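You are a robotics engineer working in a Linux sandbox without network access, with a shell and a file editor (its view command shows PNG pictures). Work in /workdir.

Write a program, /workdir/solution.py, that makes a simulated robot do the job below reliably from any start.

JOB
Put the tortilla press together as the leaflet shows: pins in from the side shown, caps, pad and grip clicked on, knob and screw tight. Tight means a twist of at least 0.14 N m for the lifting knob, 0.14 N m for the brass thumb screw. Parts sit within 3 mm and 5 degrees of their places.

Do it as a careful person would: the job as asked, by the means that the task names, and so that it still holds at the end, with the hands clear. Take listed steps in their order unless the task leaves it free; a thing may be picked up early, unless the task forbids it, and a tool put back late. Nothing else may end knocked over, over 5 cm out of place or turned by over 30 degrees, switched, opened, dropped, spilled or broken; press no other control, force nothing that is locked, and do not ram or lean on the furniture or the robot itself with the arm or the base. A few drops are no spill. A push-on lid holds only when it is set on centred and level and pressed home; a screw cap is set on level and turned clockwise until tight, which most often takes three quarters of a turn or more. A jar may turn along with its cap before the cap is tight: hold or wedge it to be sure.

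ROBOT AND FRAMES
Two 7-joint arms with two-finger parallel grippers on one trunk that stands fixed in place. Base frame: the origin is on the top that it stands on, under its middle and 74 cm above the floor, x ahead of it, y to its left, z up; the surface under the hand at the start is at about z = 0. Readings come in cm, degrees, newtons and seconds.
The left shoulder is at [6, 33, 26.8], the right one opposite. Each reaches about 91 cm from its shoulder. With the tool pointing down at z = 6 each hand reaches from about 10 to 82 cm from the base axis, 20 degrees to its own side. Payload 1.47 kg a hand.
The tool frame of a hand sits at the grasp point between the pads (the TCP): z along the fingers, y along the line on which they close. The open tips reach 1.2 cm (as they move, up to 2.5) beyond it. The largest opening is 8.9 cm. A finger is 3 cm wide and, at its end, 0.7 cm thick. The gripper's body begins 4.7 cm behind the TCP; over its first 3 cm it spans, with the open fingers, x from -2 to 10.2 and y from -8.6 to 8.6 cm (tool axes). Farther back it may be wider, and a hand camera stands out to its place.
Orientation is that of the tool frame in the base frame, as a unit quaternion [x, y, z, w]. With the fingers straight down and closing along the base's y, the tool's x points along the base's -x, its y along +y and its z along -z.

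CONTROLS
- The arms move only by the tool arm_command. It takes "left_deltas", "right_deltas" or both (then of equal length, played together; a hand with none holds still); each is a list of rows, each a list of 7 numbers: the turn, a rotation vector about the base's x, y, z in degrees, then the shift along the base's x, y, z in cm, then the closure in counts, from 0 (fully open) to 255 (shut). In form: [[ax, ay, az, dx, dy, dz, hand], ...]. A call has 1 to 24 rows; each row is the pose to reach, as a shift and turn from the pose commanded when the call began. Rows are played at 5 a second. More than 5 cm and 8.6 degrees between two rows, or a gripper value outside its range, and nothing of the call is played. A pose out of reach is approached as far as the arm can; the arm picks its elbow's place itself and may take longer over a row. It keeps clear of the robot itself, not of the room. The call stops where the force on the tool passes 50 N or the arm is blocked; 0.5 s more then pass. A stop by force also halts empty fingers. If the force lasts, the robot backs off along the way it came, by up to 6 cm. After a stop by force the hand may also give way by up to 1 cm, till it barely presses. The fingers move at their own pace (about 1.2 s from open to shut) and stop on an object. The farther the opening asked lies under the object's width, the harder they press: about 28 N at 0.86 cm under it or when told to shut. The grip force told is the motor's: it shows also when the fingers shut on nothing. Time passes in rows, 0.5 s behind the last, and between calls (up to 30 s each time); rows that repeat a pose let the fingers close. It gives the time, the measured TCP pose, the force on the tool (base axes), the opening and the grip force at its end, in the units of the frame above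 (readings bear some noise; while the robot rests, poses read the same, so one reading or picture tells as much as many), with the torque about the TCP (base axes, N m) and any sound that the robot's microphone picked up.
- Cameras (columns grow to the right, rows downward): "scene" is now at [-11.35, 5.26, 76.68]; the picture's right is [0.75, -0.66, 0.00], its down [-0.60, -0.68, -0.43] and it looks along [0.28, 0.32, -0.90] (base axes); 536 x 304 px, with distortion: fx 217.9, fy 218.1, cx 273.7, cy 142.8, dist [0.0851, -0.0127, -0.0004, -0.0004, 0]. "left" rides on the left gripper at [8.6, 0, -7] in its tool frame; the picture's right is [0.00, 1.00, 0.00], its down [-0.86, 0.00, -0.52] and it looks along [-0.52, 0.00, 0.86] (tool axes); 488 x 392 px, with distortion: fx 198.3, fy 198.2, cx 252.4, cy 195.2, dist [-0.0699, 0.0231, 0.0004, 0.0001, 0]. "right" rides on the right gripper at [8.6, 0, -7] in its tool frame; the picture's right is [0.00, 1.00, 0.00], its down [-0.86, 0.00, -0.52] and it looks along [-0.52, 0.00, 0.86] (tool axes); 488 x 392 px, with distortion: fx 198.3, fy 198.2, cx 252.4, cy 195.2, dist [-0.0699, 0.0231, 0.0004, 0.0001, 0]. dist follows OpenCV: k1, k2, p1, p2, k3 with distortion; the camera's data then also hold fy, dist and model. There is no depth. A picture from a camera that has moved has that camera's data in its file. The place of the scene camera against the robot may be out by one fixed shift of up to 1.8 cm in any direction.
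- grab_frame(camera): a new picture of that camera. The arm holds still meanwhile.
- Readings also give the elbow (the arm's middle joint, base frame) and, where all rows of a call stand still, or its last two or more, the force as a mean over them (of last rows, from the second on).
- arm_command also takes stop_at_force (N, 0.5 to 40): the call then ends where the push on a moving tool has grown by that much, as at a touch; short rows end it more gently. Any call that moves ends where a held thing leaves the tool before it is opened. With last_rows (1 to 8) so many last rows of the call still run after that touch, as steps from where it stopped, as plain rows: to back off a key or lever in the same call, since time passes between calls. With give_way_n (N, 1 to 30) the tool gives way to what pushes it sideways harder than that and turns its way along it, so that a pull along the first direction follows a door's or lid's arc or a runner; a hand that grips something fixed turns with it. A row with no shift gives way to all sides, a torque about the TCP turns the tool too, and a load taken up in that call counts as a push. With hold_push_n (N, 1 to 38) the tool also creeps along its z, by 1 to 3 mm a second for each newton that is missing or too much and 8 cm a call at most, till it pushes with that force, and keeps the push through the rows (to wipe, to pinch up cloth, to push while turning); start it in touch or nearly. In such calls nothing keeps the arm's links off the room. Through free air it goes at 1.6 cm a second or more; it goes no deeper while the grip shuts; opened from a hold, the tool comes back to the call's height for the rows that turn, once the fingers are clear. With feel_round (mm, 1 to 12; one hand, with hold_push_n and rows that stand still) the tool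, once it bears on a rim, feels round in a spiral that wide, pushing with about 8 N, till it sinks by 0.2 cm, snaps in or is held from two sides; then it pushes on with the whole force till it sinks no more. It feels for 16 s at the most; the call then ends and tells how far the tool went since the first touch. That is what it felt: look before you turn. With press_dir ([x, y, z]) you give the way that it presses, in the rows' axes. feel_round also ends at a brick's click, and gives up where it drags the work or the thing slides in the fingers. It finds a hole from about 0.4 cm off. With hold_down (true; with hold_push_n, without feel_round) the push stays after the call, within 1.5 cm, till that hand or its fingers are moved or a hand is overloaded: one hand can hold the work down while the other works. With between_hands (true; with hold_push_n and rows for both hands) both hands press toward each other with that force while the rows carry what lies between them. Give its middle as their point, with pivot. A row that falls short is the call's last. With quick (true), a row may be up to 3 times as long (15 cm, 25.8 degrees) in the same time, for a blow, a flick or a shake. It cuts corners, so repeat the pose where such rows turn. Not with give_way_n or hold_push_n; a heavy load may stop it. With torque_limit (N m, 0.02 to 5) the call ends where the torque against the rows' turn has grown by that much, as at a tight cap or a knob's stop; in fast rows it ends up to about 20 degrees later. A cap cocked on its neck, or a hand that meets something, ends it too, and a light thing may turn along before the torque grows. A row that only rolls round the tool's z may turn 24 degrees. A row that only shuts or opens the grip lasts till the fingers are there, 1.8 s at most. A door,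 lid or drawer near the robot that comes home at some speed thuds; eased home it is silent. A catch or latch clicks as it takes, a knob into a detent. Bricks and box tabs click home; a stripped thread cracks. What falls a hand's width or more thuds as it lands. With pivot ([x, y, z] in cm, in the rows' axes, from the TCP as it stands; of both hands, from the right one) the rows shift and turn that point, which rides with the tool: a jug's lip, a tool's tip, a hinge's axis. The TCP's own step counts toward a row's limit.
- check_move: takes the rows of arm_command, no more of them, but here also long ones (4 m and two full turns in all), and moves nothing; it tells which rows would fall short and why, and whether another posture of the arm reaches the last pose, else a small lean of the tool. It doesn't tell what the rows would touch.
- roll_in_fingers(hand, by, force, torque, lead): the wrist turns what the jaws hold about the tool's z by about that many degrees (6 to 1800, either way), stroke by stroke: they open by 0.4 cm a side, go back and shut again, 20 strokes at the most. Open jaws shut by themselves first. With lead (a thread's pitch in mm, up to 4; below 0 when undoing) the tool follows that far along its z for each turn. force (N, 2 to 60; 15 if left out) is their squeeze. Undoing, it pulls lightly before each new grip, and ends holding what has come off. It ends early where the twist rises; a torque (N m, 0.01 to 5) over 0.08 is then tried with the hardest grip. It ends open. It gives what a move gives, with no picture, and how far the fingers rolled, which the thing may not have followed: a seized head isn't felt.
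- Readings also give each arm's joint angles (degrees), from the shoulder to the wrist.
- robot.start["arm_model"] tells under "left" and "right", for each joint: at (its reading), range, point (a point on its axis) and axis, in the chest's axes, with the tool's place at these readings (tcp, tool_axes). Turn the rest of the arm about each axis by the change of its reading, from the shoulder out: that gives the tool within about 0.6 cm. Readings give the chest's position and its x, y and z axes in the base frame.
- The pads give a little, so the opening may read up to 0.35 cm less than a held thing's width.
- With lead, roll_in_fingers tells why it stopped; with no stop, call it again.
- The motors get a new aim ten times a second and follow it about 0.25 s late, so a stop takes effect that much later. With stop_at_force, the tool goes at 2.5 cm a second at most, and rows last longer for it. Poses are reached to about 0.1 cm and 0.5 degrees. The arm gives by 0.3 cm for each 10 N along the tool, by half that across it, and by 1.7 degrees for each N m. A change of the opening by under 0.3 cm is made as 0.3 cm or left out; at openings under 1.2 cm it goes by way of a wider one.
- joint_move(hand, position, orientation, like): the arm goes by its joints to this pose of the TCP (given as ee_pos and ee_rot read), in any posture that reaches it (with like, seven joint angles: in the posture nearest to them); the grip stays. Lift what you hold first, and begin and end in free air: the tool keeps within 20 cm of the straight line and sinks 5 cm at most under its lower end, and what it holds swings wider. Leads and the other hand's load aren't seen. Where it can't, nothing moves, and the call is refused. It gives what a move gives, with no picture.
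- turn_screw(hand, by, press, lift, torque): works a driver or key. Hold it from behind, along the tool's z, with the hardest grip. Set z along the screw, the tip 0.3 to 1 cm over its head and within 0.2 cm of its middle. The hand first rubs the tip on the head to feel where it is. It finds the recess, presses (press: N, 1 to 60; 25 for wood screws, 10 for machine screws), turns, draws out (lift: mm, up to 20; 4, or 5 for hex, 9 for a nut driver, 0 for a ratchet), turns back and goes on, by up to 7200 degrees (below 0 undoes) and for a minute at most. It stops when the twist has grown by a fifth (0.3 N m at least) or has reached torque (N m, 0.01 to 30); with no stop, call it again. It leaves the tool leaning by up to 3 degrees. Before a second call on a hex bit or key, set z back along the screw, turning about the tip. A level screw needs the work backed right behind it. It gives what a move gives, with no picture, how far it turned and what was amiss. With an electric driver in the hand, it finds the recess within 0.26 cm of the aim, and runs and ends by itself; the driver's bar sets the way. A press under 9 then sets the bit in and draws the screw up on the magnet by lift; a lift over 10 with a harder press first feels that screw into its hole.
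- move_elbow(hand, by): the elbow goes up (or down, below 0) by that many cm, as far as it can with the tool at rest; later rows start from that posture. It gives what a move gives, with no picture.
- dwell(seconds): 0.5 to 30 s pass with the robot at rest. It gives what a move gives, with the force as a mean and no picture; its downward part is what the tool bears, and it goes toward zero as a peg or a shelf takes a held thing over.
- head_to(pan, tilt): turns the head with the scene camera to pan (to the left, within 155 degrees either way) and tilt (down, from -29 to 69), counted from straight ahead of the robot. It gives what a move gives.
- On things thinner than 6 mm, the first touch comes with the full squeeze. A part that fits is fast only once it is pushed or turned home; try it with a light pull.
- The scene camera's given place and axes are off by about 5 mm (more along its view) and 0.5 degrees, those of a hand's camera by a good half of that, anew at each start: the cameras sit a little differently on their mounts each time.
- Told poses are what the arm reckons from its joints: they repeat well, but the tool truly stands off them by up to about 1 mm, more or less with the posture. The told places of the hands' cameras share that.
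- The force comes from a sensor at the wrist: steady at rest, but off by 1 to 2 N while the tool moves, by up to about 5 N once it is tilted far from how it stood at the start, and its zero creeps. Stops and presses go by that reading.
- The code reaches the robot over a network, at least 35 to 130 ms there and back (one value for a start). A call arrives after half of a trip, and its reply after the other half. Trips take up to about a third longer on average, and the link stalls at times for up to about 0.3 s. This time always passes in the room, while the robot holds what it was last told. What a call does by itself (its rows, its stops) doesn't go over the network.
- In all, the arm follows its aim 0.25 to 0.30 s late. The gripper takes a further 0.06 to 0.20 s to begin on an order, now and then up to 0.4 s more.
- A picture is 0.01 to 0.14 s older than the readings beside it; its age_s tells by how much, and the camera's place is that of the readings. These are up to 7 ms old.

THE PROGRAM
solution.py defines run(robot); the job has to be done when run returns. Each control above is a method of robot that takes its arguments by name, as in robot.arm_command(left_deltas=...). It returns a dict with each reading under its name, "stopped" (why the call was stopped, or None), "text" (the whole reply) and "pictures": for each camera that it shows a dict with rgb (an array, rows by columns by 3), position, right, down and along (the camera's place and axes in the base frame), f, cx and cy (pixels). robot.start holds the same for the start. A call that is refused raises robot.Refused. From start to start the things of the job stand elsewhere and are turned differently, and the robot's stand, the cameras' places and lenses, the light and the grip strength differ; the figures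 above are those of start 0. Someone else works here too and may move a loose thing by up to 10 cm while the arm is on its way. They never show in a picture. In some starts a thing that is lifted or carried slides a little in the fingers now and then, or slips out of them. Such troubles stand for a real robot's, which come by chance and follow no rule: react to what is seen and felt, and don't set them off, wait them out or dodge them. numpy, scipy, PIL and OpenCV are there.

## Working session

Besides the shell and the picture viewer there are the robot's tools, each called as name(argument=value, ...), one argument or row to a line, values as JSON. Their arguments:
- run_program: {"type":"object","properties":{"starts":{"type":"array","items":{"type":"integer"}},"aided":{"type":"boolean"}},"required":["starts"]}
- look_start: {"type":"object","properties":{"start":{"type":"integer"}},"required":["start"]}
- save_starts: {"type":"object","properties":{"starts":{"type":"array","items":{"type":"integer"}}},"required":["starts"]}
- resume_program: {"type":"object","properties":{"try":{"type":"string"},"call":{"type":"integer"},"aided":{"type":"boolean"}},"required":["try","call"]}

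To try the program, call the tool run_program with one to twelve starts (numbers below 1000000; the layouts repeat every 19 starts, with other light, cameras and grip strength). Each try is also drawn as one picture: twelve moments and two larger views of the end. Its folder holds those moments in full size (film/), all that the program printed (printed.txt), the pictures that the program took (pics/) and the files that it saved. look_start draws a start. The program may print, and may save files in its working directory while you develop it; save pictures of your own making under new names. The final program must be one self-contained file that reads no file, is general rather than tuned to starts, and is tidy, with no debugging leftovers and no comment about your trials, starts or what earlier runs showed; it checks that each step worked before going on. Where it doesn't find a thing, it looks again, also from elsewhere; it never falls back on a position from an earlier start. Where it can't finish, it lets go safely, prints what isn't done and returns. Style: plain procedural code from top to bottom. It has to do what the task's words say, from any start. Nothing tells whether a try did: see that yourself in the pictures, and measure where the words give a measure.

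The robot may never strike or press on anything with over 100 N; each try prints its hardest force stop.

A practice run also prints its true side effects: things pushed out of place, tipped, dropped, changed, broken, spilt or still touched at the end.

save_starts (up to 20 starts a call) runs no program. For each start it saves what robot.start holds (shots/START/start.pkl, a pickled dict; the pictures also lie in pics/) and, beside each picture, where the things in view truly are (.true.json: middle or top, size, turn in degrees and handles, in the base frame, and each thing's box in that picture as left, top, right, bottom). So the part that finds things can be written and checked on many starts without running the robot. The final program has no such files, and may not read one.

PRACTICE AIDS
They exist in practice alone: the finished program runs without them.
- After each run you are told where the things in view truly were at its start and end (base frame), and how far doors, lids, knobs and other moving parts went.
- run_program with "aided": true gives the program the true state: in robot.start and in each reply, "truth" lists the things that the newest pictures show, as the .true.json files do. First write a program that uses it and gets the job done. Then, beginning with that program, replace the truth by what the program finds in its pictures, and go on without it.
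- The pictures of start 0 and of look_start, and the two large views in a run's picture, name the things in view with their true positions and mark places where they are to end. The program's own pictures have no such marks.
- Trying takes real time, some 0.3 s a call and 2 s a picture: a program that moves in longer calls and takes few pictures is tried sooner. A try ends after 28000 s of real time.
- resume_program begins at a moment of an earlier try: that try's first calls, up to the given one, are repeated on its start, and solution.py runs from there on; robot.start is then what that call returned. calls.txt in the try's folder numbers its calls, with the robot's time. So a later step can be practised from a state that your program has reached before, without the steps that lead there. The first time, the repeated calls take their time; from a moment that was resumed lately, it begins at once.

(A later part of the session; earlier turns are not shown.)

```bash
cd /workdir; cat src/i_plan.py src/j_motion.py
```

```text
# ---------------------------------------------------------------- choosing grasps

# The width at which the jaws meet a part, and how far they open to take it.
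WIDTH = {"base": 5.8, "liner": 1.4, "plate": 1.2, "lever": 1.4, "pin": 1.57, "cap": 1.57, "grip": 1.9, "pad": 2.4,
         "knob": 2.75, "screw": 2.45}
OPENING = {kind: width + (1.4 if kind == "cap" else 1.9) for kind, width in WIDTH.items()}
# Round parts: the stretch of the axis that the jaws can hold.
STRETCH = {"pin": (7.3, 9.1), "cap": (0, 1.78), "grip": (2.2, 5.6), "pad": (0, 1.3), "knob": (1.6, 2.7), "screw": (1.5, 2.62)}
# Grasps that leave a round part free to go on: the tool's slants to the axis, how near to the part's origin
# the fingers come, and how far they reach past the axis.
FITTING = {"pin": ((90,), (7.6,), (0.9, 0.6, 0.4)), "cap": ((90,), (1.28,), (0.55, 0.4)), "grip": ((90, 75, 105), (2.45,), (0.8, 0.5)),
           "pad": ((0, 15, 30, 45), (0.3, 0.5), (1.5, 1.1, 0.7)),
           "knob": ((0, 15, 30, 45, 60), (1.2, 1.6, 2.0), (1.5, 1.1, 0.7)),
           "screw": ((0, 15, 30, 45, 60), (1.2, 1.6, 2.0), (1.5, 1.1, 0.7))}
# Other parts: the lowest points of the finger tips, the best side for the camera, and the leans allowed.
HANDLES = {"base": ([(0, 9.9, 1.3), (0, -9.9, 1.3)], 90, (0, -15, 15)),
           "liner": ([(9.3, 0, 0.5)], -90, (0, -15, 15, -30, 30)), "plate": ([(0, 3.0, 0.9)], 90, (0, -10, 10, -20, 20)),
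           "lever": ([(0, 7.0, 2.8)], -90, (0, -10, 10, -20, 20))}
# From how far away a part goes to its seat, along its own z.
LEAD_IN = {"liner": 1.2, "plate": 2.7, "lever": 2.8, "pin": 7.7, "cap": 1.7, "grip": 7.9, "pad": 1.6, "knob": 1.8, "screw": 1.7}
THREADED = ("knob", "screw")
FIRST_TURN = flat(0, 0, -40)
HOVER = 13.0
FAILED = []   # hands and tool frames that the robot could not get to
BUSY = ["left"]   # the hand that is not parked


def round_grasps(kind, slants, lows, beyonds):
    """Tool frames in a round part's axes, with what speaks against each."""
    tools, costs, tip = [], [], tip_reach(WIDTH[kind])
    stretch = np.outer(np.linspace(*STRETCH[kind], 30), Z)
    length = np.ptp(STRETCH[kind])
    for slant, low, beyond, side in itertools.product(slants, lows, beyonds, (1, -1)):
        s, c = np.sin(np.radians(slant)), np.cos(np.radians(slant))
        axes = axes_about((-s, 0, -c), (side * c, 0, -side * s))
        T = frame(np.array([1.5 * abs(c) - beyond, 0, low + 1.5 * s]) - axes[:, 2] * tip, axes)
        local = at(inverse(T), stretch)
        held = length * np.mean((abs(local[:, 0]) < 1.5) & (local[:, 2] < tip - 0.2))
        if held > 0.42:
            blind = side < 0 and kind in ("pin", "cap", "grip")
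            askew = kind in THREADED and (slant, beyond) != (0, 1.5)
            tools.append(T)
            costs.append(4 * max(0, 1 - held / min(length, 2.5)) + abs(1.5 - beyond) + 3 * blind + 1.5 * askew)
    return np.array(tools), np.array(costs) - min(costs)


def tip_at(point, yaw, lean, opening):
    """The tool frame in which the lowest edge of the finger tips is as high as a point, and their middle over it."""
    return pointing_down(point + Z * 1.5 * abs(np.sin(np.radians(lean))), yaw, lean) @ frame(-Z * tip_reach(opening))


def grasps(kind, fitting):
    if kind in HANDLES:
        points, yaw, leans = HANDLES[kind]
        choices, blind = list(itertools.product(points, (0, 180), leans)), 2.0 if fitting and kind != "liner" else 0.2
        return (np.array([tip_at(point, yaw + turned, lean, WIDTH[kind]) for point, turned, lean in choices]),
                np.array([blind * turned / 180 for _, turned, _ in choices]))
    if fitting:
        return round_grasps(kind, *FITTING[kind])
    first, last = STRETCH[kind]
    slants = (75, 90, 105) if kind in ("pin", "grip") else range(0, 181, 15)
    return round_grasps(kind, slants, np.arange(first - 2.85, last - 0.4, 0.3), (0.4, 0.7, 1.1, 1.5, 1.9, 2.3))


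def spins(name, T):
    """All the frames that put a part in the same place."""
    if kind_of(name) in HANDLES:
        return T[None]
    level = frame(T[:3, 3], axes_about(T[:3, 2], Z if abs(T[2, 2]) < 0.9 else X))
    return np.array([level @ flat(0, 0, spin) for spin in range(0, 360, 10)])


def raised(T, height):
    T = np.array(T)
    T[..., 2, 3] = np.maximum(T[..., 2, 3], height)
    return T


def strain(hand, tools, openings, maps, limit=2000):
    """What speaks against each of some tool frames: infinite where the hand would touch something or can't get there."""
    exact, narrow, padded, strange = maps
    lean, roll = np.degrees(np.arccos(np.clip(-tools[:, 2, 2], -1, 1))), abs(tools[:, 2, 1])
    cost = np.where((lean < 67) & (roll < 0.52), (lean / 30) ** 2 + (roll / 0.3) ** 2 + 0.4 * (hand not in BUSY), np.inf)
    for failed_hand, T in FAILED:
        if failed_hand == hand:
            near = ramp(np.linalg.norm(tools[:, :2, 3] - T[:2, 3], axis=1), 6, 2)
            cost += near * (1.5 + 7 * ramp(abs(tools[:, :3, :3] - T[:3, :3]).max(axis=(1, 2)), 0.6, 0.1))
    live = np.flatnonzero(np.isfinite(cost))
    fingers = spread(tools[live], np.vstack([finger_points(opening) for opening in openings]))
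    clear = headroom(fingers, exact)
    live, fingers, clear = live[clear > 0.08], fingers[clear > 0.08], clear[clear > 0.08]
    body = spread(tools[live], body_points(max(openings)))
    above, beside = headroom(body, padded), np.minimum(room_from_robot(hand, body), room_from_robot(hand, fingers))
    extra = 2 * ramp(clear, 0.3, 0.08) + 1.2 * (headroom(fingers, narrow) < 0) + 0.4 * (headroom(fingers, padded) < 0)
    extra += ramp(above, 2.5, 0.6) + 2 * ramp(beside, 2.5, 0)
    extra += 8 * (strange[cells(fingers)] * (fingers[..., 2] < 3)).mean(axis=1) + 4 * (strange[cells(body)] * ramp(body[..., 2], 14, 4)).max(axis=1)
    cost[live] += np.where((above > 0.6) & (beside > 0), extra, np.inf)
    total, live = np.full(len(tools), np.inf), live[np.argsort(cost[live])[:limit]]
    live = live[np.isfinite(cost[live])]
    if len(live):
        q, reached = postures(hand, np.concatenate([tools[live], raised(tools[live], HOVER)]))
        awkward = 1.5 * ramp(q[:, 3], 170, 178) + 5 * ramp(q[:, 3], 70, 30) + abs(q[:, 2]) / 15
        awkward += ramp(abs(q[:, 6]), 140, 171) + abs(q[:, 6]) / 500
        total[live] = cost[live] + np.where(reached, awkward, np.inf).reshape(2, -1).max(axis=0)
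    return total


def placing_strain(name, hand, goals, tools, fitting):
    """What speaks against bringing a part to each goal with each grasp, as a table of grasps by goals."""
    kind, maps = kind_of(name), obstacles(name, *family(name))
    stages = [np.eye(4)]
    if fitting and kind in THREADED:
        stages += [FIRST_TURN]
    if fitting and kind in ("pin", "cap", "grip"):
        stages += [frame(Z * back) for back in np.arange(LEAD_IN[kind], 0, -2.7)]
    costs = [strain(hand, ((goals @ stage)[None] @ tools[:, None]).reshape(-1, 4, 4), (WIDTH[kind], WIDTH[kind] + 1.2)[:1 if count else 2], maps)
             for count, stage in enumerate(stages)]
    return np.max(costs, axis=0).reshape(len(tools), len(goals))


def taking_strain(name, hand, starts, tools):
    """What speaks against taking a part at each start with each grasp, as a table of grasps by starts."""
    openings = WIDTH[kind_of(name)], OPENING[kind_of(name)]
    return strain(hand, (starts[None] @ tools[:, None]).reshape(-1, 4, 4), openings, obstacles(name), 6000).reshape(len(tools), len(starts))


def best_way(name, start, goals, fitting, extra=0.0, hands=HANDS):
    """The hand, grasp, start frame and goal frame that bring a part from its start to one of some goals, or None."""
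    starts, ways = spins(name, start), []
    tools, costs = grasps(kind_of(name), fitting)
    for hand in hands if len(goals) else ():
        taking = taking_strain(name, hand, starts, tools)
        usable = np.flatnonzero(np.isfinite(taking.min(axis=1)))
        if len(usable):
            placing = placing_strain(name, hand, goals, tools[usable], fitting) + extra
            total = costs[usable] + taking[usable].min(axis=1) + placing.min(axis=1)
            best = total.argmin()
            ways.append({"cost": total[best], "hand": hand, "grasp": tools[usable[best]], "fitting": fitting,
                         "start": starts[taking[usable[best]].argmin()], "goal": goals[placing[best].argmin()]})
    return cheapest(ways)


def cheapest(ways):
    return min((way for way in ways if way and np.isfinite(way["cost"])), key=lambda way: way["cost"], default=None)


def way_to_seat(name, start):
    return best_way(name, start, spins(name, seat_of(name)), True)


def seat_is_open(name):
    """Whether either hand could bring a part to its seat."""
    goals, tools = spins(name, seat_of(name)), grasps(kind_of(name), True)[0]
    return any(np.isfinite(placing_strain(name, hand, goals, tools, True).min()) for hand in HANDS)


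def free_spots(name, count):
    """Points of the bare table with room to set a part down, the handiest first."""
    radius = np.linalg.norm((CORNERS[kind_of(name)] - MIDDLE[kind_of(name)])[:, :2 if kind_of(name) in HANDLES else 3], axis=1).max()
    free = ROOM["bare"] & ~footprint(all_but(name), 0.5) & (GRID[..., 1] > WORLD["board"][1, 3] - 18)
    spare = cv2.distanceTransform(free.astype(np.uint8), cv2.DIST_L2, 5) * CELL - radius
    left, right, trunk = (np.linalg.norm(GRID - centre[:2], axis=-1) for centre in (SHOULDER["left"], SHOULDER["right"], np.zeros(2)))
    handy = np.minimum(spare, 6) - 0.5 * np.maximum(28 - np.minimum(left, right), 0) - 0.5 * np.maximum(20 - trunk, 0)
    handy -= 0.1 * np.maximum(np.maximum(left, right) - 66, 0) + 0.5 * np.maximum(GRID[..., 0] - 43, 0)
    handy[spare < (0.0 if radius > 6 else 1.5)] = -np.inf
    spots = []
    while len(spots) < count and np.isfinite(handy.max()):
        spots.append(GRID[np.unravel_index(handy.argmax(), handy.shape)])
        handy[np.linalg.norm(GRID - spots[-1], axis=-1) < 7] = -np.inf
    return spots


def releases(name, spot, tilts, drops=(0.0,)):
    """Frames in which a part may be let go over a spot, with what speaks against each. The first tilt is the best."""
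    frames, costs = [], []
    for tilt, drop, yaw in itertools.product(tilts, drops, range(0, 360, 30)):
        for spin in (0,) if kind_of(name) in HANDLES else (0, 180):
            frames.append(resting(name, spot, yaw, tilt, drop) @ flat(0, 0, spin))
            costs.append(3 * drop + abs(tilt - tilts[0]) / 10)
    return np.array(frames), np.array(costs)


def way_by_table(name, start):
    """A way to a place on the table from which the part gets to its seat more easily, or None.

    A part that lies the wrong way up is turned by about a quarter at a time."""
    kind, rest, ways = kind_of(name), rest_of(name, start), []
    options = [((rest,), (0.0,))] if rest in {"pad": (0,), "cap": (90,)}.get(kind, (0, 57, 69, 85.5, 90)) else []
    if rest == 180 or kind == "cap" and rest == 0:
        options.append(((90, 105) if rest else (90, 75, 60), (0.0, 0.4, 0.8, 1.2)))
    elif kind == "pad" and rest == 90:
        options.append(((0, 15, 30), (0.0, 0.4, 0.8)))
    elif kind in THREADED and rest:
        options.append(((0,) if kind == "knob" else (57,), (0.0,)))
    for spot in free_spots(name, 8):
        for (tilts, drops), hand in itertools.product(options, HANDS):
            goals, extra = releases(name, spot, tilts, drops)
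            way = best_way(name, start, goals, False, extra, (hand,))
            if way:
                onward = way_to_seat(name, way["goal"]) if len(drops) == 1 else {"cost": 6.0}
                ways += [{**way, "cost": way["cost"] + onward["cost"] + 3}] if onward else []
        if len(ways) >= 3:
            break
    return cheapest(ways)


def slidable(name, goals):
    """For each of some frames, whether a thing can be slid there over the bare table."""
    others = all_but(name, *family(name))
    taken = ~ROOM["bare"] | footprint(others, 1.0 if name == "base" else 0.5)
    if name == "base":
        taken |= footprint({other: T for other, T in others.items() if kind_of(other) in RESTS and other not in BEARER}, 3.0)
    outline = np.vstack([at(inverse(WORLD[name]) @ WORLD[part], CORNERS[kind_of(part)][::2]) for part in [name] + family(name)])
    before, after = at(WORLD[name], outline), spread(goals, outline)
    return np.all([taken[cells(before + (after - before) * share)].sum(axis=1) <= taken[cells(before)].sum() * (1 - share)
                   for share in (0.5, 0.75, 1.0)], axis=0)


def cramping(bases):
    """For each of some frames of the base, how much room the hands lack for the work that is left."""
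    points = [(0, 14, 0), (-5, -2.2, 0), (5, -2.2, 0)]
    for end, y in (("back", HINGE_Y), ("front", -HINGE_Y)):
        needs = ((-4.8,), (6.5, 8.0) * (end + " cap" not in DONE), (-12.4, -10.5, -8.5, -6.5) * (BEARER.get(end + " pin") != "base"))
        points += [(x, y, 0) for need in needs for x in need]
    points = spread(bases, np.array(points))
    tall = cv2.distanceTransform((heights(all_but("base", *family("base"))) < 2.5).astype(np.uint8), cv2.DIST_L2, 5) * CELL
    pedestal = np.min([np.linalg.norm((points - SHOULDER[hand])[..., :2], axis=-1) for hand in HANDS], axis=0)
    lacks = [19 - pedestal, 13 - np.linalg.norm(points, axis=-1), ROOM["sheets"][cells(points + 4 * X)] / 3, 3 * (3.8 - tall[cells(points[:, 1:])])]
    return sum(np.maximum(lack.max(axis=1), 0) for lack in lacks)


def roomier_places(yaws, gain):
    """The best few frames that the base can be slid to for more room, with what speaks against each."""
    base, moves = WORLD["base"], np.array(list(itertools.product(range(-12, 13), range(-12, 13), yaws)))
    places = np.array([shifted(base, (dx, dy, 0)) @ flat(0, 0, yaw) for dx, dy, yaw in moves])
    costs = cramping(places) + 0.2 * np.hypot(*moves[:, :2].T) + 0.1 * abs(moves[:, :2] @ base[:2, 0]) + 0.05 * abs(moves[:, 2])
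    usable = np.flatnonzero(slidable("base", places) & (costs < cramping(base[None])[0] - gain))
    best = usable[np.argsort(costs[usable])[:16]]
    return places[best], costs[best]


def handier_places(name):
    """Frames that a loose part can be slid to and then be taken from, with what speaks against each."""
    places = np.array([shifted(WORLD[name], turn(Z, way) @ X * 5.5) for way in range(0, 360, 20)])
    places, tools = places[slidable(name, places)], grasps(kind_of(name), False)[0][::1 if name in HANDLES else 5]
    return places, np.array([min(taking_strain(name, hand, spins(name, place), tools).min() for hand in HANDS) for place in places])


def way_to_shove(name, places, costs):
    """The hand and the tool's frames at start and end with which the shut fingers shove a thing to one of some places, or None."""
    things, ways = [name] + family(name), []
    own, middle = heights({thing: WORLD[thing] for thing in things}), at(WORLD[name], MIDDLE[kind_of(name)] * (name not in ("liner", "plate")))
    stances = np.array([tip_at(np.r_[middle[:2], 1.4 if name == "base" else 0.15], yaw, lean, 0)
                        for yaw in range(0, 360, 30) for lean in (0, 15, 30, 45, -15, -30)])
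    fingers, backs = spread(stances, finger_points(0)), np.arange(17, -1, -0.25)
    for place, cost in zip(places, costs):
        shift, starts = (place - WORLD[name])[:3, 3], stances.copy()
        touching = np.array([headroom(fingers - unit(shift) * back, own) < 0 for back in backs])
        starts[:, :3, 3] -= np.outer(backs[touching.argmax(axis=0)] + 1.0, unit(shift))
        ends = shifted(starts, shift + 0.8 * unit(shift))
        for hand in HANDS if np.isfinite(cost) else ():
            total = np.max([strain(hand, starts, (0,), obstacles())] +
                           [strain(hand, tools, (0,), obstacles(*things)) for tools in ((starts + ends) / 2, ends)], axis=0)
            ways.append({"cost": cost + total.min(), "hand": hand, "start": starts[total.argmin()], "end": ends[total.argmin()]})
    return cheapest(ways)


# ---------------------------------------------------------------- moving the arms

NOW = {}    # the robot, its latest readings, and how many snaps it has heard
CLOSURE = {"left": 0, "right": 0}
LOAD = {}   # the part that is held: name, hand, the way planned, and its frame in the tool's axes as taken and as last seen
LOST = {}   # the things to be looked for, each with the point where it was last
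PARK = {"left": pointing_down((26, 77, 38), 70), "right": pointing_down((26, -38, 36), 0)}


class Trouble(Exception):
    """A step did not go as it should."""


def tool(hand):
    return frame(NOW[hand + "_ee_pos"], Rotation.from_quat(NOW[hand + "_ee_rot"]).as_matrix())


def gap(hand):
    return NOW[hand + "_finger_gap"]


def joints_of(hand):
    return np.array(NOW[hand + "_joint angles"], float)


def load_frame():
    return tool(LOAD["hand"]) @ LOAD["frame"]


def forget(name):
    """Notes that a thing has to be looked for again."""
    if LOAD.get("name") == name:
        LOST[name] = middle_of(name, load_frame())
        LOAD.clear()
    else:
        LOST[name] = middle_of(name, WORLD[name])
    if name not in ("base", "board"):
        WORLD.pop(name, None)
        BEARER.pop(name, None)


def lose(name, why):
    forget(name)
    raise Trouble("the %s %s" % (name, why))


def call(control, **arguments):
    """Runs one of the robot's controls and notes its readings. Tells why it stopped or was refused, if it was."""
    try:
        NOW.update(getattr(NOW["robot"], control)(**arguments))
    except NOW["robot"].Refused as refusal:
        return str(refusal)
    NOW["snaps"] += any(line.startswith("heard") and "snap" in line for line in NOW["text"].splitlines())
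    if LOAD and gap(LOAD["hand"]) < WIDTH[kind_of(LOAD["name"])] / 2:
        lose(LOAD["name"], "has slipped out of the fingers")
    return NOW["stopped"]


def play(hand, frames, **options):
    """Moves the tool through some frames, five a second."""
    here = tool(hand)
    for first in range(0, len(frames), 20):
        batch = frames[first:first + 20]
        rows = [[*map(float, rotation_between(here, T)), *map(float, T[:3, 3] - here[:3, 3]), CLOSURE[hand]] for T in batch]
        stopped, here = call("arm_command", **{hand + "_deltas": rows}, **options), batch[-1]
        if stopped:
            return stopped
    return None


def move(hand, goal, step=3.0, **options):
    """Moves the tool in a straight line."""
    here = tool(hand)
    shift, turning = goal[:3, 3] - here[:3, 3], rotation_between(here, goal)
    count = max(1, int(np.ceil(max(np.linalg.norm(shift) / step, np.linalg.norm(turning) / 7))))
    frames = [frame(here[:3, 3] + shift * k / count, turn(turning, np.linalg.norm(turning) * k / count) @ here[:3, :3]) for k in range(1, count + 1)]
    return play(hand, frames + frames[-1:], **options)


def apart(A, B):
    """How far two frames differ, with six degrees counted as a centimetre."""
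    return float(max(np.linalg.norm(A[:3, 3] - B[:3, 3]), np.linalg.norm(rotation_between(A, B)) / 6))


def backed(T, distance):
    """A tool frame drawn back upwards, in the plane of the pads."""
    up = unit(Z - T[:3, 1] * T[2, 1])
    return shifted(T, unit(2 * up - T[:3, 2]) * distance)


def give_up(hand, goal):
    FAILED.append((hand, goal))
    raise Trouble("the %s hand did not get to %s" % (hand, np.round(goal[:3, 3])))


def settle(hand, goal):
    """Goes to a frame nearby and trims what is left over."""
    for _ in range(3):
        if apart(tool(hand), goal) < 0.08 or move(hand, goal, 1.5):
            break
    if apart(tool(hand), goal) > 0.4:
        give_up(hand, goal)


def push(hand, goal, limit, step=0.3):
    """Moves straight towards a frame till something pushes back. Tells how far short of it the tool ends."""
    left = np.inf
    for _ in range(4):
        stopped = move(hand, goal, step, stop_at_force=limit)
        before, left = left, np.linalg.norm(goal[:3, 3] - tool(hand)[:3, 3])
        if not stopped or left < 0.15 or before - left < 0.12:
            break
    if not stopped and left > 0.6:
        FAILED.append((hand, goal))
    return left


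def set_gap(hand, opening):
    closure = round(float(np.clip(255 * (1 - opening / OPEN_GAP), 0, 255)))
    if closure != CLOSURE[hand] or abs(gap(hand) - opening) > 0.3:
        CLOSURE[hand] = closure
        play(hand, [tool(hand)])


def swing(hand, goal):
    """Moves an arm by its joints, into the posture with the elbow up."""
    return call("joint_move", hand=hand, position=goal[:3, 3].tolist(), like=postures(hand, goal[None])[0][0].tolist(),
                orientation=Rotation.from_matrix(goal[:3, :3]).as_quat().tolist())


def hand_points(hand):
    """Points all over a hand and what it holds, in the tool's axes."""
    held = [at(LOAD["frame"], joined(shape_of(LOAD["name"]))["points"][::3])] if LOAD else []
    return np.vstack([finger_points(gap(hand)), body_points(gap(hand)), *held])


def route(hand, goal):
    """Closely spaced frames along a low, clear way from above the tool to above a goal."""
    here, share = tool(hand), np.linspace(0, 1, 121)
    path = chain(hand, joints_of(hand) + np.outer(share, postures(hand, raised(goal, HOVER)[None])[0][0] - joints_of(hand)))[0]
    path[0], path[-1] = here, goal
    ends = path[[0, -1], :3, 3] - SHOULDER[hand] * [1, 1, 0]
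    bearing, radius, level = (np.interp(share, (0, 1), values) for values in
                              (np.arctan2(ends[:, 1], ends[:, 0]), np.linalg.norm(ends[:, :2], axis=1), ends[:, 2]))
    points, (_, _, padded, strange) = hand_points(hand), obstacles()
    top, ways = np.maximum(np.maximum(padded + 1.3, 6.3), strange * (6.3 if LOAD else 12.5)), []
    for bulge in (0, -3, 3, -7, 7, -12, 12):
        out = np.clip(radius + bulge * np.sin(np.pi * share), min(21, radius.min()), max(66, radius.max()))
        path[:, :3, 3] = SHOULDER[hand] * [1, 1, 0] + np.c_[out * np.cos(bearing), out * np.sin(bearing), 0 * out]
        cloud = spread(path, points)
        need, along = -headroom(cloud, top), np.r_[0, np.linalg.norm(np.diff(cloud, axis=0), axis=-1).max(axis=1).cumsum()]
        path[:, 2, 3] = np.maximum((need - 0.6 * abs(along - along[:, None])).max(axis=1), level)
        squeeze = ramp(room_from_robot(hand, spread(path, points)), 2.5, -2).sum()
        ways.append((path[:, 2, 3].max() + path[:, 2, 3].mean() + 0.15 * abs(bulge) + squeeze, path.copy()))
    return min(ways, key=lambda way: way[0])[1]


def glide(hand, goal):
    """Lifts the tool, takes it across, and lowers it to a goal in free air."""
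    if not LOAD and abs(joints_of(hand)[2] - postures(hand, raised(tool(hand), 18)[None])[0][0, 2]) > 25:
        move(hand, raised(tool(hand), 18))
        swing(hand, tool(hand))
    path = route(hand, goal)
    rows = [path[0]]
    for T, ahead in zip(path, path[1:]):
        if np.linalg.norm(ahead[:3, 3] - rows[-1][:3, 3]) > 4 or np.linalg.norm(rotation_between(rows[-1], ahead)) > 7.8:
            rows.append(T)
    stopped = apart(tool(hand), path[0]) > 0.3 and move(hand, path[0])
    stopped = stopped or play(hand, rows[1:] + [path[-1]] * 2)
    if apart(tool(hand), path[-1]) > 1 and not (stopped and "force" in stopped):
        stopped = move(hand, raised(tool(hand), 17)) or swing(hand, raised(path[-1], 17))
    if stopped or apart(tool(hand), goal) > 0.3 and move(hand, goal) or apart(tool(hand), goal) > 1:
        give_up(hand, goal)


def travel(hand, goal):
    """Takes a hand to a goal, with the other one parked out of its way."""
    if hand not in BUSY:
        glide(OTHER[hand], PARK[OTHER[hand]])
        BUSY[0] = hand
    glide(hand, goal)


def look(hand):
    picture = NOW["robot"].grab_frame(camera=hand)["pictures"][hand]
    loads = [(shape_of(LOAD["name"]), load_frame())] if LOAD else []
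    return make_view(picture, hand, tool(hand), gap(hand), robot_shapes({arm: joints_of(arm) for arm in HANDS}, hand), loads)
```

```bash
cd /workdir; cat src/k_watch.py src/l_steps.py
```

```text
# ---------------------------------------------------------------- keeping track of the parts

SURVEY = {"right": ((30, -14), (19, -5), (30, 12)), "left": ((27, 78), (30, 57), (30, 35))}
SURE = {"base": 1.0, "board": 1.2, "liner": 1.2, "plate": 1.1}   # marks that a search must reach; for other parts less will do


def survey(count):
    """Pictures of the whole table; each count has other viewpoints. The first also tell how the cameras sit."""
    views = []
    for hand, spots in SURVEY.items():
        for (x, y), opening in zip(spots, (OPEN_GAP, 5.0, 2.0)):
            travel(hand, pointing_down((x + 5 * (count % 3), y, 34), 10 + 25 * (count % 3) * np.sign(y), -15))
            set_gap(hand, opening)
            views.append(look(hand))
        if count == 0:
            MOUNT[hand] = fit_mount(views[-3:])[0]
    return views


def views_of(point):
    """Pictures of a point's surroundings from three sides."""
    yaws = np.arange(0, 360, 30)
    tools = np.array([pointing_down((*point[:2], 0), yaw, lean) @ frame((2, 0, -21)) for yaw in yaws for lean in (-10, 10, -30)])
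    costs = {hand: strain(hand, tools, (gap(hand),), obstacles()) for hand in ([LOAD["hand"]] if LOAD else HANDS)}
    hand, views = min(costs, key=lambda hand: np.sort(costs[hand])[:12].clip(0, 30).sum()), []
    while len(views) < 3 and np.isfinite(costs[hand].min()):
        best = costs[hand].argmin()
        costs[hand][abs(wrap(np.repeat(yaws, 3) - yaws[best // 3])) < 50] = np.inf
        travel(hand, tools[best])
        views.append(look(hand))
    return views


def spot(name, views, near=None):
    """Searches some views for a thing, and notes where it is if they show it."""
    others = all_but(name, *family(name))
    if kind_of(name) not in ("base", "board"):
        colour = COLOUR[kind_of(name)]
        alike = {"white": ("white", "metal"), "metal": ("white", "metal")}.get(colour, (colour,))
        others = {other: T for other, T in others.items() if near is None and other != "board" or COLOUR[kind_of(other)] in alike}
    allowed = (GRID[..., 0] > -5) & (ROOM["sheets"] < 8) & ~footprint(others, 0.6)
    if near is not None:
        allowed &= np.linalg.norm(GRID - near[:2], axis=-1) < 16
    elif name != "board" and "board" in WORLD:
        allowed &= GRID[..., 1] > WORLD["board"][1, 3] - 38
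    mark, T = search(name, views, allowed) if views else (0, None)
    if mark > SURE.get(name, 0.85):
        put(name, T)
        LOST.pop(name, None)
        NOW["seen closely"] = near is not None and name
    if name == "board" and name in WORLD and not family(name) and not DONE:
        for part, place in CRADLES.items():
            WORLD[part], BEARER[part] = WORLD[name] @ place, name


def find(name):
    """Looks for a thing on its seat if it was last about there, else round that place, then all over the table."""
    if LOST[name] is not None:
        views, bearer = views_of(LOST[name]), SEATS.get(name, (None,))[0]
        near = bearer in WORLD and np.linalg.norm(LOST[name] - middle_of(name, seat_of(name))) < LEAD_IN[kind_of(name)]
        if near and NOW["troubles"] % 4 != 3 and on_seat(name, views):
            BEARER[name] = bearer
            del LOST[name]
        else:
            spot(name, views, LOST[name])
    if name in LOST and not LOAD:
        views, NOW["surveys"] = survey(NOW["surveys"]), NOW["surveys"] + 1
        for thing in list(LOST):
            spot(thing, views)
        if not LOST:
            map_room(views)
    if name in LOST:
        if LOAD:
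            LOAD["misses"] = np.inf
        raise Trouble("the %s can't be found" % name)


def refit(name, views, freedom=IN_PLACE, pivot=None, starts=NEARBY, enough=0.72):
    """Fits a thing that should be about where it was last seen. Tells whether it is."""
    mark, share, T = 0.0, 0.0, None
    for start in starts:
        if share < enough:
            fitted, met = fit_thing(name, WORLD[name] @ start, views, freedom, pivot)
            colour = 0.2 if name == "base" else min(colour_match(name, fitted, views), 0.4)
            mark, share, T = max((mark, share, T), (met + colour, met, fitted), key=lambda found: found[0])
    found = share > 0.35 and mark > 0.76 - 0.02 * min(NOW["troubles"], 6)
    if found:
        put(name, T)
    return found


def on_seat(name, views):
    """Looks for a part on its seat or, if it is round, on the last of its way there. Tells whether it is there."""
    kind, before = kind_of(name), WORLD.get(name)
    put(name, seat_of(name))
    if kind in HANDLES:
        found = refit(name, views, IN_PLACE * [1, 1, 2, 6, 3, 3])
    else:
        backs = [frame(Z * back) for back in np.arange(0, LEAD_IN[kind] - 0.55, 0.8 if LEAD_IN[kind] > 2 else 0.5)]
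        found = refit(name, views, ON_AXIS, WORLD[name] @ frame(MIDDLE[kind]), backs, 1.0)
    if not found and before is None:
        del WORLD[name]
    return found


def check_loose(name, views):
    """Makes sure where a part lies that is about to be taken."""
    kind, T = kind_of(name), WORLD[name]
    if BEARER.get(name) == "board":
        if len(views) == 1 and not refit("board", views, ON_FLOOR):
            lose("board", "has been moved")
        T = WORLD["board"] @ CRADLES[name] if len(views) == 1 else T
        freedom = IN_PLACE * [1, 1, 0.1, 0.3, 0.3, 1.5] * (2 if kind == "lever" else 1)
    else:
        freedom = ON_FLOOR * ([1, 1, 3, 8, 8, 1] if kind in ("liner", "plate", "lever") else 1)
    T = fit_thing(name, T, views, freedom)[0]
    if judged(name, T, views[-1:], freedom / 100, NARROW[-1:])[0] < 0.8:
        lose(name, "is not where it was")
    put(name, T)


def check_bearer(name, views):
    """Makes sure where a part's seat is: first by the whole press, then by the seat's bearer, which may have some play."""
    for other in SEATS:
        if other in DONE:
            put(other, seat_of(other))
    bearer, before = SEATS[name][0], WORLD["base"]
    pivot = frame(seat_of(name)[:3, 3], before[:3, :3])
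    if not refit("base", views, IN_PLACE, pivot):
        lose("base", "has been moved")
    if bearer == "base":
        put("base", fit_thing("base", WORLD["base"], views, IN_PLACE / 2, pivot, NARROW, whole=False)[0])
    else:
        if apart(before, WORLD["base"]) < 0.7:
            put("base", before)
        hinge = WORLD["base"] @ frame((0, HINGE_Y if bearer == "plate" else -HINGE_Y, HINGE_Z))
        refit(bearer, views, HINGED, hinge, [flat(0, 0, yaw) for yaw in (0, 2, -2)])


def check_load(view):
    """Makes sure how the held part sits in the fingers: as it was taken, unless it has clearly slid down."""
    name, hand = LOAD["name"], LOAD["hand"]
    down = unit(-tool(hand)[2, :3] * [1, 0, 1])
    pivot = frame(Z * (tip_reach(gap(hand)) - 0.7), np.column_stack([np.cross(Y, down), Y, down]))
    squashed = np.diag([1, min(1, gap(hand) / 2.12) if name == "grip" else 1, 1, 1])
    fits = [fit(shape_of(name), shifted(squashed @ LOAD["taken"], down * drop), [view], SLID if drop else AS_TAKEN, pivot, NARROW, held=True)
            for drop in (0, 0.3, 0.6, 0.9, 1.2)]
    T, share = max(fits[1:], key=lambda found: found[1])
    if share < fits[0][1] + (0.22 if kind_of(name) in ("pin", "screw") else 0.13):
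        T, share = fits[0]
    if share < 0.48 - 0.03 * NOW["troubles"]:
        LOAD["misses"] = np.inf
        raise Trouble("the %s has turned in the fingers" % name)
    T = inverse(squashed) @ T
    LOAD["frame"] = frame(T[:3, 3], Rotation.from_matrix(T[:3, :3]).as_matrix())
    view["loads"] = [(shape_of(name), load_frame())]
    if NOW["troubles"] < 8 and ends_match(name, load_frame(), [view]) < -0.25:
        LOAD["misses"] = np.inf
        raise Trouble("the %s is held the wrong way round" % name)



# ---------------------------------------------------------------- taking and placing

# How far from its seat a part has entered, the force that ends its way in, and the sideways offsets to try if it misses.
ACROSS = [(0, 0), (0.2, 0), (-0.2, 0), (0, 0.2), (0, -0.2)]
ENTRY = {"liner": (0.0, 3, [(0, 0)]), "plate": (1.3, 3, [(x, 0) for x in (0, 0.1, -0.1, 0.2, -0.2)]),
         "lever": (1.3, 3, [(x, 0) for x in (0, 0.1, -0.1, 0.2, -0.2)]),
         "pin": (6.3, 6, [(0, 0), (0.35, 0), (-0.35, 0), (0.7, 0), (0, 0.3), (0, -0.3)]), "cap": (0.1, 6, [(0, 0)]),
         "grip": (5.9, 10, [(0, 0), (0.3, 0), (-0.3, 0), (0, 0.25), (0, -0.25)]),
         "pad": (0.2, 4, ACROSS), "knob": (0.55, 4, ACROSS), "screw": (0.85, 4, [(0, 0)])}


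def let_go(hand, opening):
    """Opens the fingers and draws them back."""
    if LOAD:
        WORLD[LOAD["name"]] = load_frame()
        LOAD.clear()
    set_gap(hand, opening)
    move(hand, backed(tool(hand), 3.0), 1.0)


def close_at(hand, goal, name):
    """Lowers the open fingers round a part and shuts them on it."""
    kind = kind_of(name)
    settle(hand, backed(goal, 2.5))
    if push(hand, goal, 6, 0.5) > 0.27:
        FAILED.append((hand, goal))
        move(hand, backed(tool(hand), 3.0))
        raise Trouble("the fingers met something on their way to the %s" % name)
    settle(hand, goal)
    set_gap(hand, 0)
    if abs(gap(hand) - WIDTH[kind]) > 0.38:
        let_go(hand, OPENING[kind])
        raise Trouble("the fingers did not close on the %s" % name)


def grasp(name, way):
    """Goes to a loose part, looks where it is now, and shuts the fingers on it. Gives its frame in the tool's axes."""
    hand, start, views = way["hand"], way["start"], []
    travel(hand, shifted(start @ way["grasp"], 8 * Z))
    set_gap(hand, OPENING[kind_of(name)])
    for _ in range(2):
        if views:
            move(hand, backed(start @ way["grasp"], 2.5))
        views.append(look(hand))
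        check_loose(name, views)
        T = WORLD[name]
        start = T if kind_of(name) in HANDLES else frame(T[:3, 3], axes_about(T[:3, 2], start[:3, 0]))
        if apart(start, way["start"]) > 1.5:
            raise Trouble("the %s lies otherwise than it seemed" % name)
    close_at(hand, start @ way["grasp"], name)
    held = inverse(tool(hand)) @ start
    centred = inverse(way["grasp"])
    held[:3, :3] = Rotation.align_vectors([Y], [held[:3, :3] @ centred[1, :3]])[0].as_matrix() @ held[:3, :3]
    held[1, 3] -= at(held, way["grasp"][:3, 3])[1]
    return held


def shove(name, places, costs):
    """Shoves a thing over the table to one of some places with the shut fingers. Tells whether there was a way to."""
    way = way_to_shove(name, places, costs)
    if way:
        hand, start, heavy = way["hand"], way["start"], name == "base"
        travel(hand, shifted(start, 8 * Z))
        set_gap(hand, 0)
        if push(hand, shifted(start, -0.4 * Z), 3, 0.25) > 0.7:
            move(hand, shifted(start, 8 * Z))
            give_up(hand, start)
        rise = Z * (tool(hand)[2, 3] + 0.12 - start[2, 3])
        move(hand, shifted(start, rise))
        if push(hand, shifted(way["end"], rise), 32 if heavy else 9) > 2.5:
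            FAILED.append((hand, start))
        shift = tool(hand)[:3, 3] - start[:3, 3] - rise
        move(hand, shifted(tool(hand), -0.8 * unit(shift)))
        move(hand, backed(tool(hand), 4.0), 1.0)
        put(name, shifted(WORLD[name], shift - 0.8 * unit(shift)))
        forget(name)
    return bool(way)


def make_room(gain=1.5):
    """Slides the base to where the hands have more room, if there is such a place: by its lugs while it is light."""
    places, costs = roomier_places((0, -8, 8, -16, 16), gain)
    way = best_way("base", WORLD["base"], places, False, costs)
    if ("plate" in BEARER or not way) and shove("base", *roomier_places((0,), gain)) or not way:
        return
    hand, held = way["hand"], grasp("base", way)
    goal = way["goal"] @ inverse(held)
    move(hand, shifted(goal, Z * (tool(hand)[2, 3] - goal[2, 3])), 0.5)
    set_gap(hand, OPENING["base"])
    put("base", tool(hand) @ held)
    move(hand, shifted(tool(hand), 6 * Z))
    forget("base")


def fetch(name):
    """Takes a part in a way that gets it to its seat, or at least nearer to that."""
    if not seat_is_open(name):
        make_room(0.0)
        raise Trouble("there is no room to fit the %s" % name)
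    way = way_to_seat(name, WORLD[name])
    if not way or way["cost"] > 8:
        way = cheapest([way, way_by_table(name, WORLD[name])])
    if (not way or way["cost"] > 21) and name not in BEARER and shove(name, *handier_places(name)):
        return
    if not way:
        lose(name, "can't be taken")
    hand, held = way["hand"], grasp(name, way)
    del WORLD[name]
    LOAD.update(name=name, hand=hand, way=way, taken=held, frame=held, misses=0, lay=tool(hand) @ held, cradled=BEARER.pop(name, None))
    if push(hand, shifted(tool(hand), 1.5 * Z), 10, 0.5) > 0.5:
        move(hand, LOAD["lay"] @ inverse(held), 0.5)
        let_go(hand, OPENING[kind_of(name)])
        raise Trouble("the %s is stuck" % name)


def set_down():
    """Puts the held part on the table: where that was planned, else at the handiest free spot, else where it lay."""
    name, hand, way, grasped = LOAD["name"], LOAD["hand"], LOAD["way"], inverse(LOAD["taken"])
    goal = way["goal"]
    if way["fitting"] or LOAD["misses"]:
        choices = [(LOAD["lay"][None], np.array([50.0 if LOAD["cradled"] else 0.0]))]
        choices += [releases(name, point, (rest_of(name, way["start"]),), (0.0, 0.5)) for point in free_spots(name, 6)]
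        goals, costs = map(np.concatenate, zip(*choices))
        costs += placing_strain(name, hand, goals, grasped[None], False)[0] + 0.03 * np.linalg.norm(goals[:, :3, 3] - tool(hand)[:3, 3], axis=1)
        goal = goals[costs.argmin()]
    travel(hand, shifted(goal @ grasped, 4.5 * Z))
    push(hand, goal @ grasped, 4, 0.3)
    let_go(hand, OPENING[kind_of(name)])
    forget(name)


def line_up(name):
    """Carries the held part to the start of its way in. Gives its frame on the seat."""
    hand, lead_in, views = LOAD["hand"], frame(Z * LEAD_IN[kind_of(name)]), []
    goals = spins(name, seat_of(name))
    costs = placing_strain(name, hand, goals, inverse(LOAD["frame"])[None], True)[0]
    if not np.isfinite(costs.min()):
        LOAD["misses"] = np.inf
        raise Trouble("the %s can't be fitted as it is held" % name)
    spin = inverse(seat_of(name)) @ goals[costs.argmin()]
    planned = start = goals[costs.argmin()] @ lead_in @ inverse(LOAD["frame"])
    if name == "plate":
        asides = np.array([shifted(planned, at(WORLD["base"], offset) - WORLD["base"][:3, 3]) for offset in ((8, 0, 4), (-8, 0, 4), (0, -7, 4))])
        points, maps = spread(asides, hand_points(hand)), obstacles()
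        clear = np.minimum(headroom(points, maps[2]), room_from_robot(hand, points)) > 0.8
        travel(hand, asides[(np.minimum(strain(hand, asides, (gap(hand),), maps), 50) + 100 * ~clear).argmin()])
        views.append(look(hand))
    travel(hand, shifted(planned, 3.5 * Z))
    for lowered in (False, True):
        if lowered and push(hand, start, 6, 0.5) > 0.5:
            move(hand, shifted(start, 3.5 * Z))
            raise Trouble("something is in the way of the %s" % name)
        views.append(look(hand))
        if not lowered:
            check_load(views[0])
        check_bearer(name, views)
        start = seat_of(name) @ spin @ lead_in @ inverse(LOAD["frame"])
        if apart(start, planned) > 1.2:
            raise Trouble("the %s or its seat has shifted" % name)
    return seat_of(name) @ spin


def deliver(name):
    """Brings the held part onto its seat and lets go of it."""
    kind, hand = kind_of(name), LOAD["hand"]
    goal, (entry, limit, offsets) = line_up(name), ENTRY[kind]

    def pose(back, offset=(0, 0)):
        level = axes_about(goal[:3, 2], Z if abs(goal[2, 2]) < 0.9 else goal[:3, 0])
        return shifted(goal, level @ [*offset, back]) @ inverse(LOAD["frame"])

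    for offset in offsets:
        settle(hand, pose(LEAD_IN[kind], offset))
        if push(hand, pose(entry, offset), limit, 0.15) < (0.3 if len(offsets) > 1 else 0.7):
            break
        move(hand, pose(LEAD_IN[kind], offset), 0.5)
    else:
        raise Trouble("the %s does not go in" % name)
    if kind in ("plate", "lever", "pin", "grip"):
        home = pose(0.35 if kind == "grip" else -0.1, offset if kind in HANDLES else (0, 0))
        if push(hand, home, limit + (kind != "pin") * 2, 0.2 if kind in HANDLES else 0.4) > (4.5 if kind == "pin" else 0.7):
            move(hand, pose(LEAD_IN[kind]), 0.5)
            DONE.discard({"back pin": "plate", "front pin": "lever"}.get(name))
            raise Trouble("the %s stops short of its seat" % name)
    if kind in THREADED:
        move(hand, shifted(load_frame() @ FIRST_TURN @ inverse(LOAD["frame"]), -0.08 * Z))
    let_go(hand, WIDTH[kind] + 1.2)
    WORLD[name], BEARER[name] = WORLD[name] if kind in THREADED else seat_of(name), SEATS[name][0]
```

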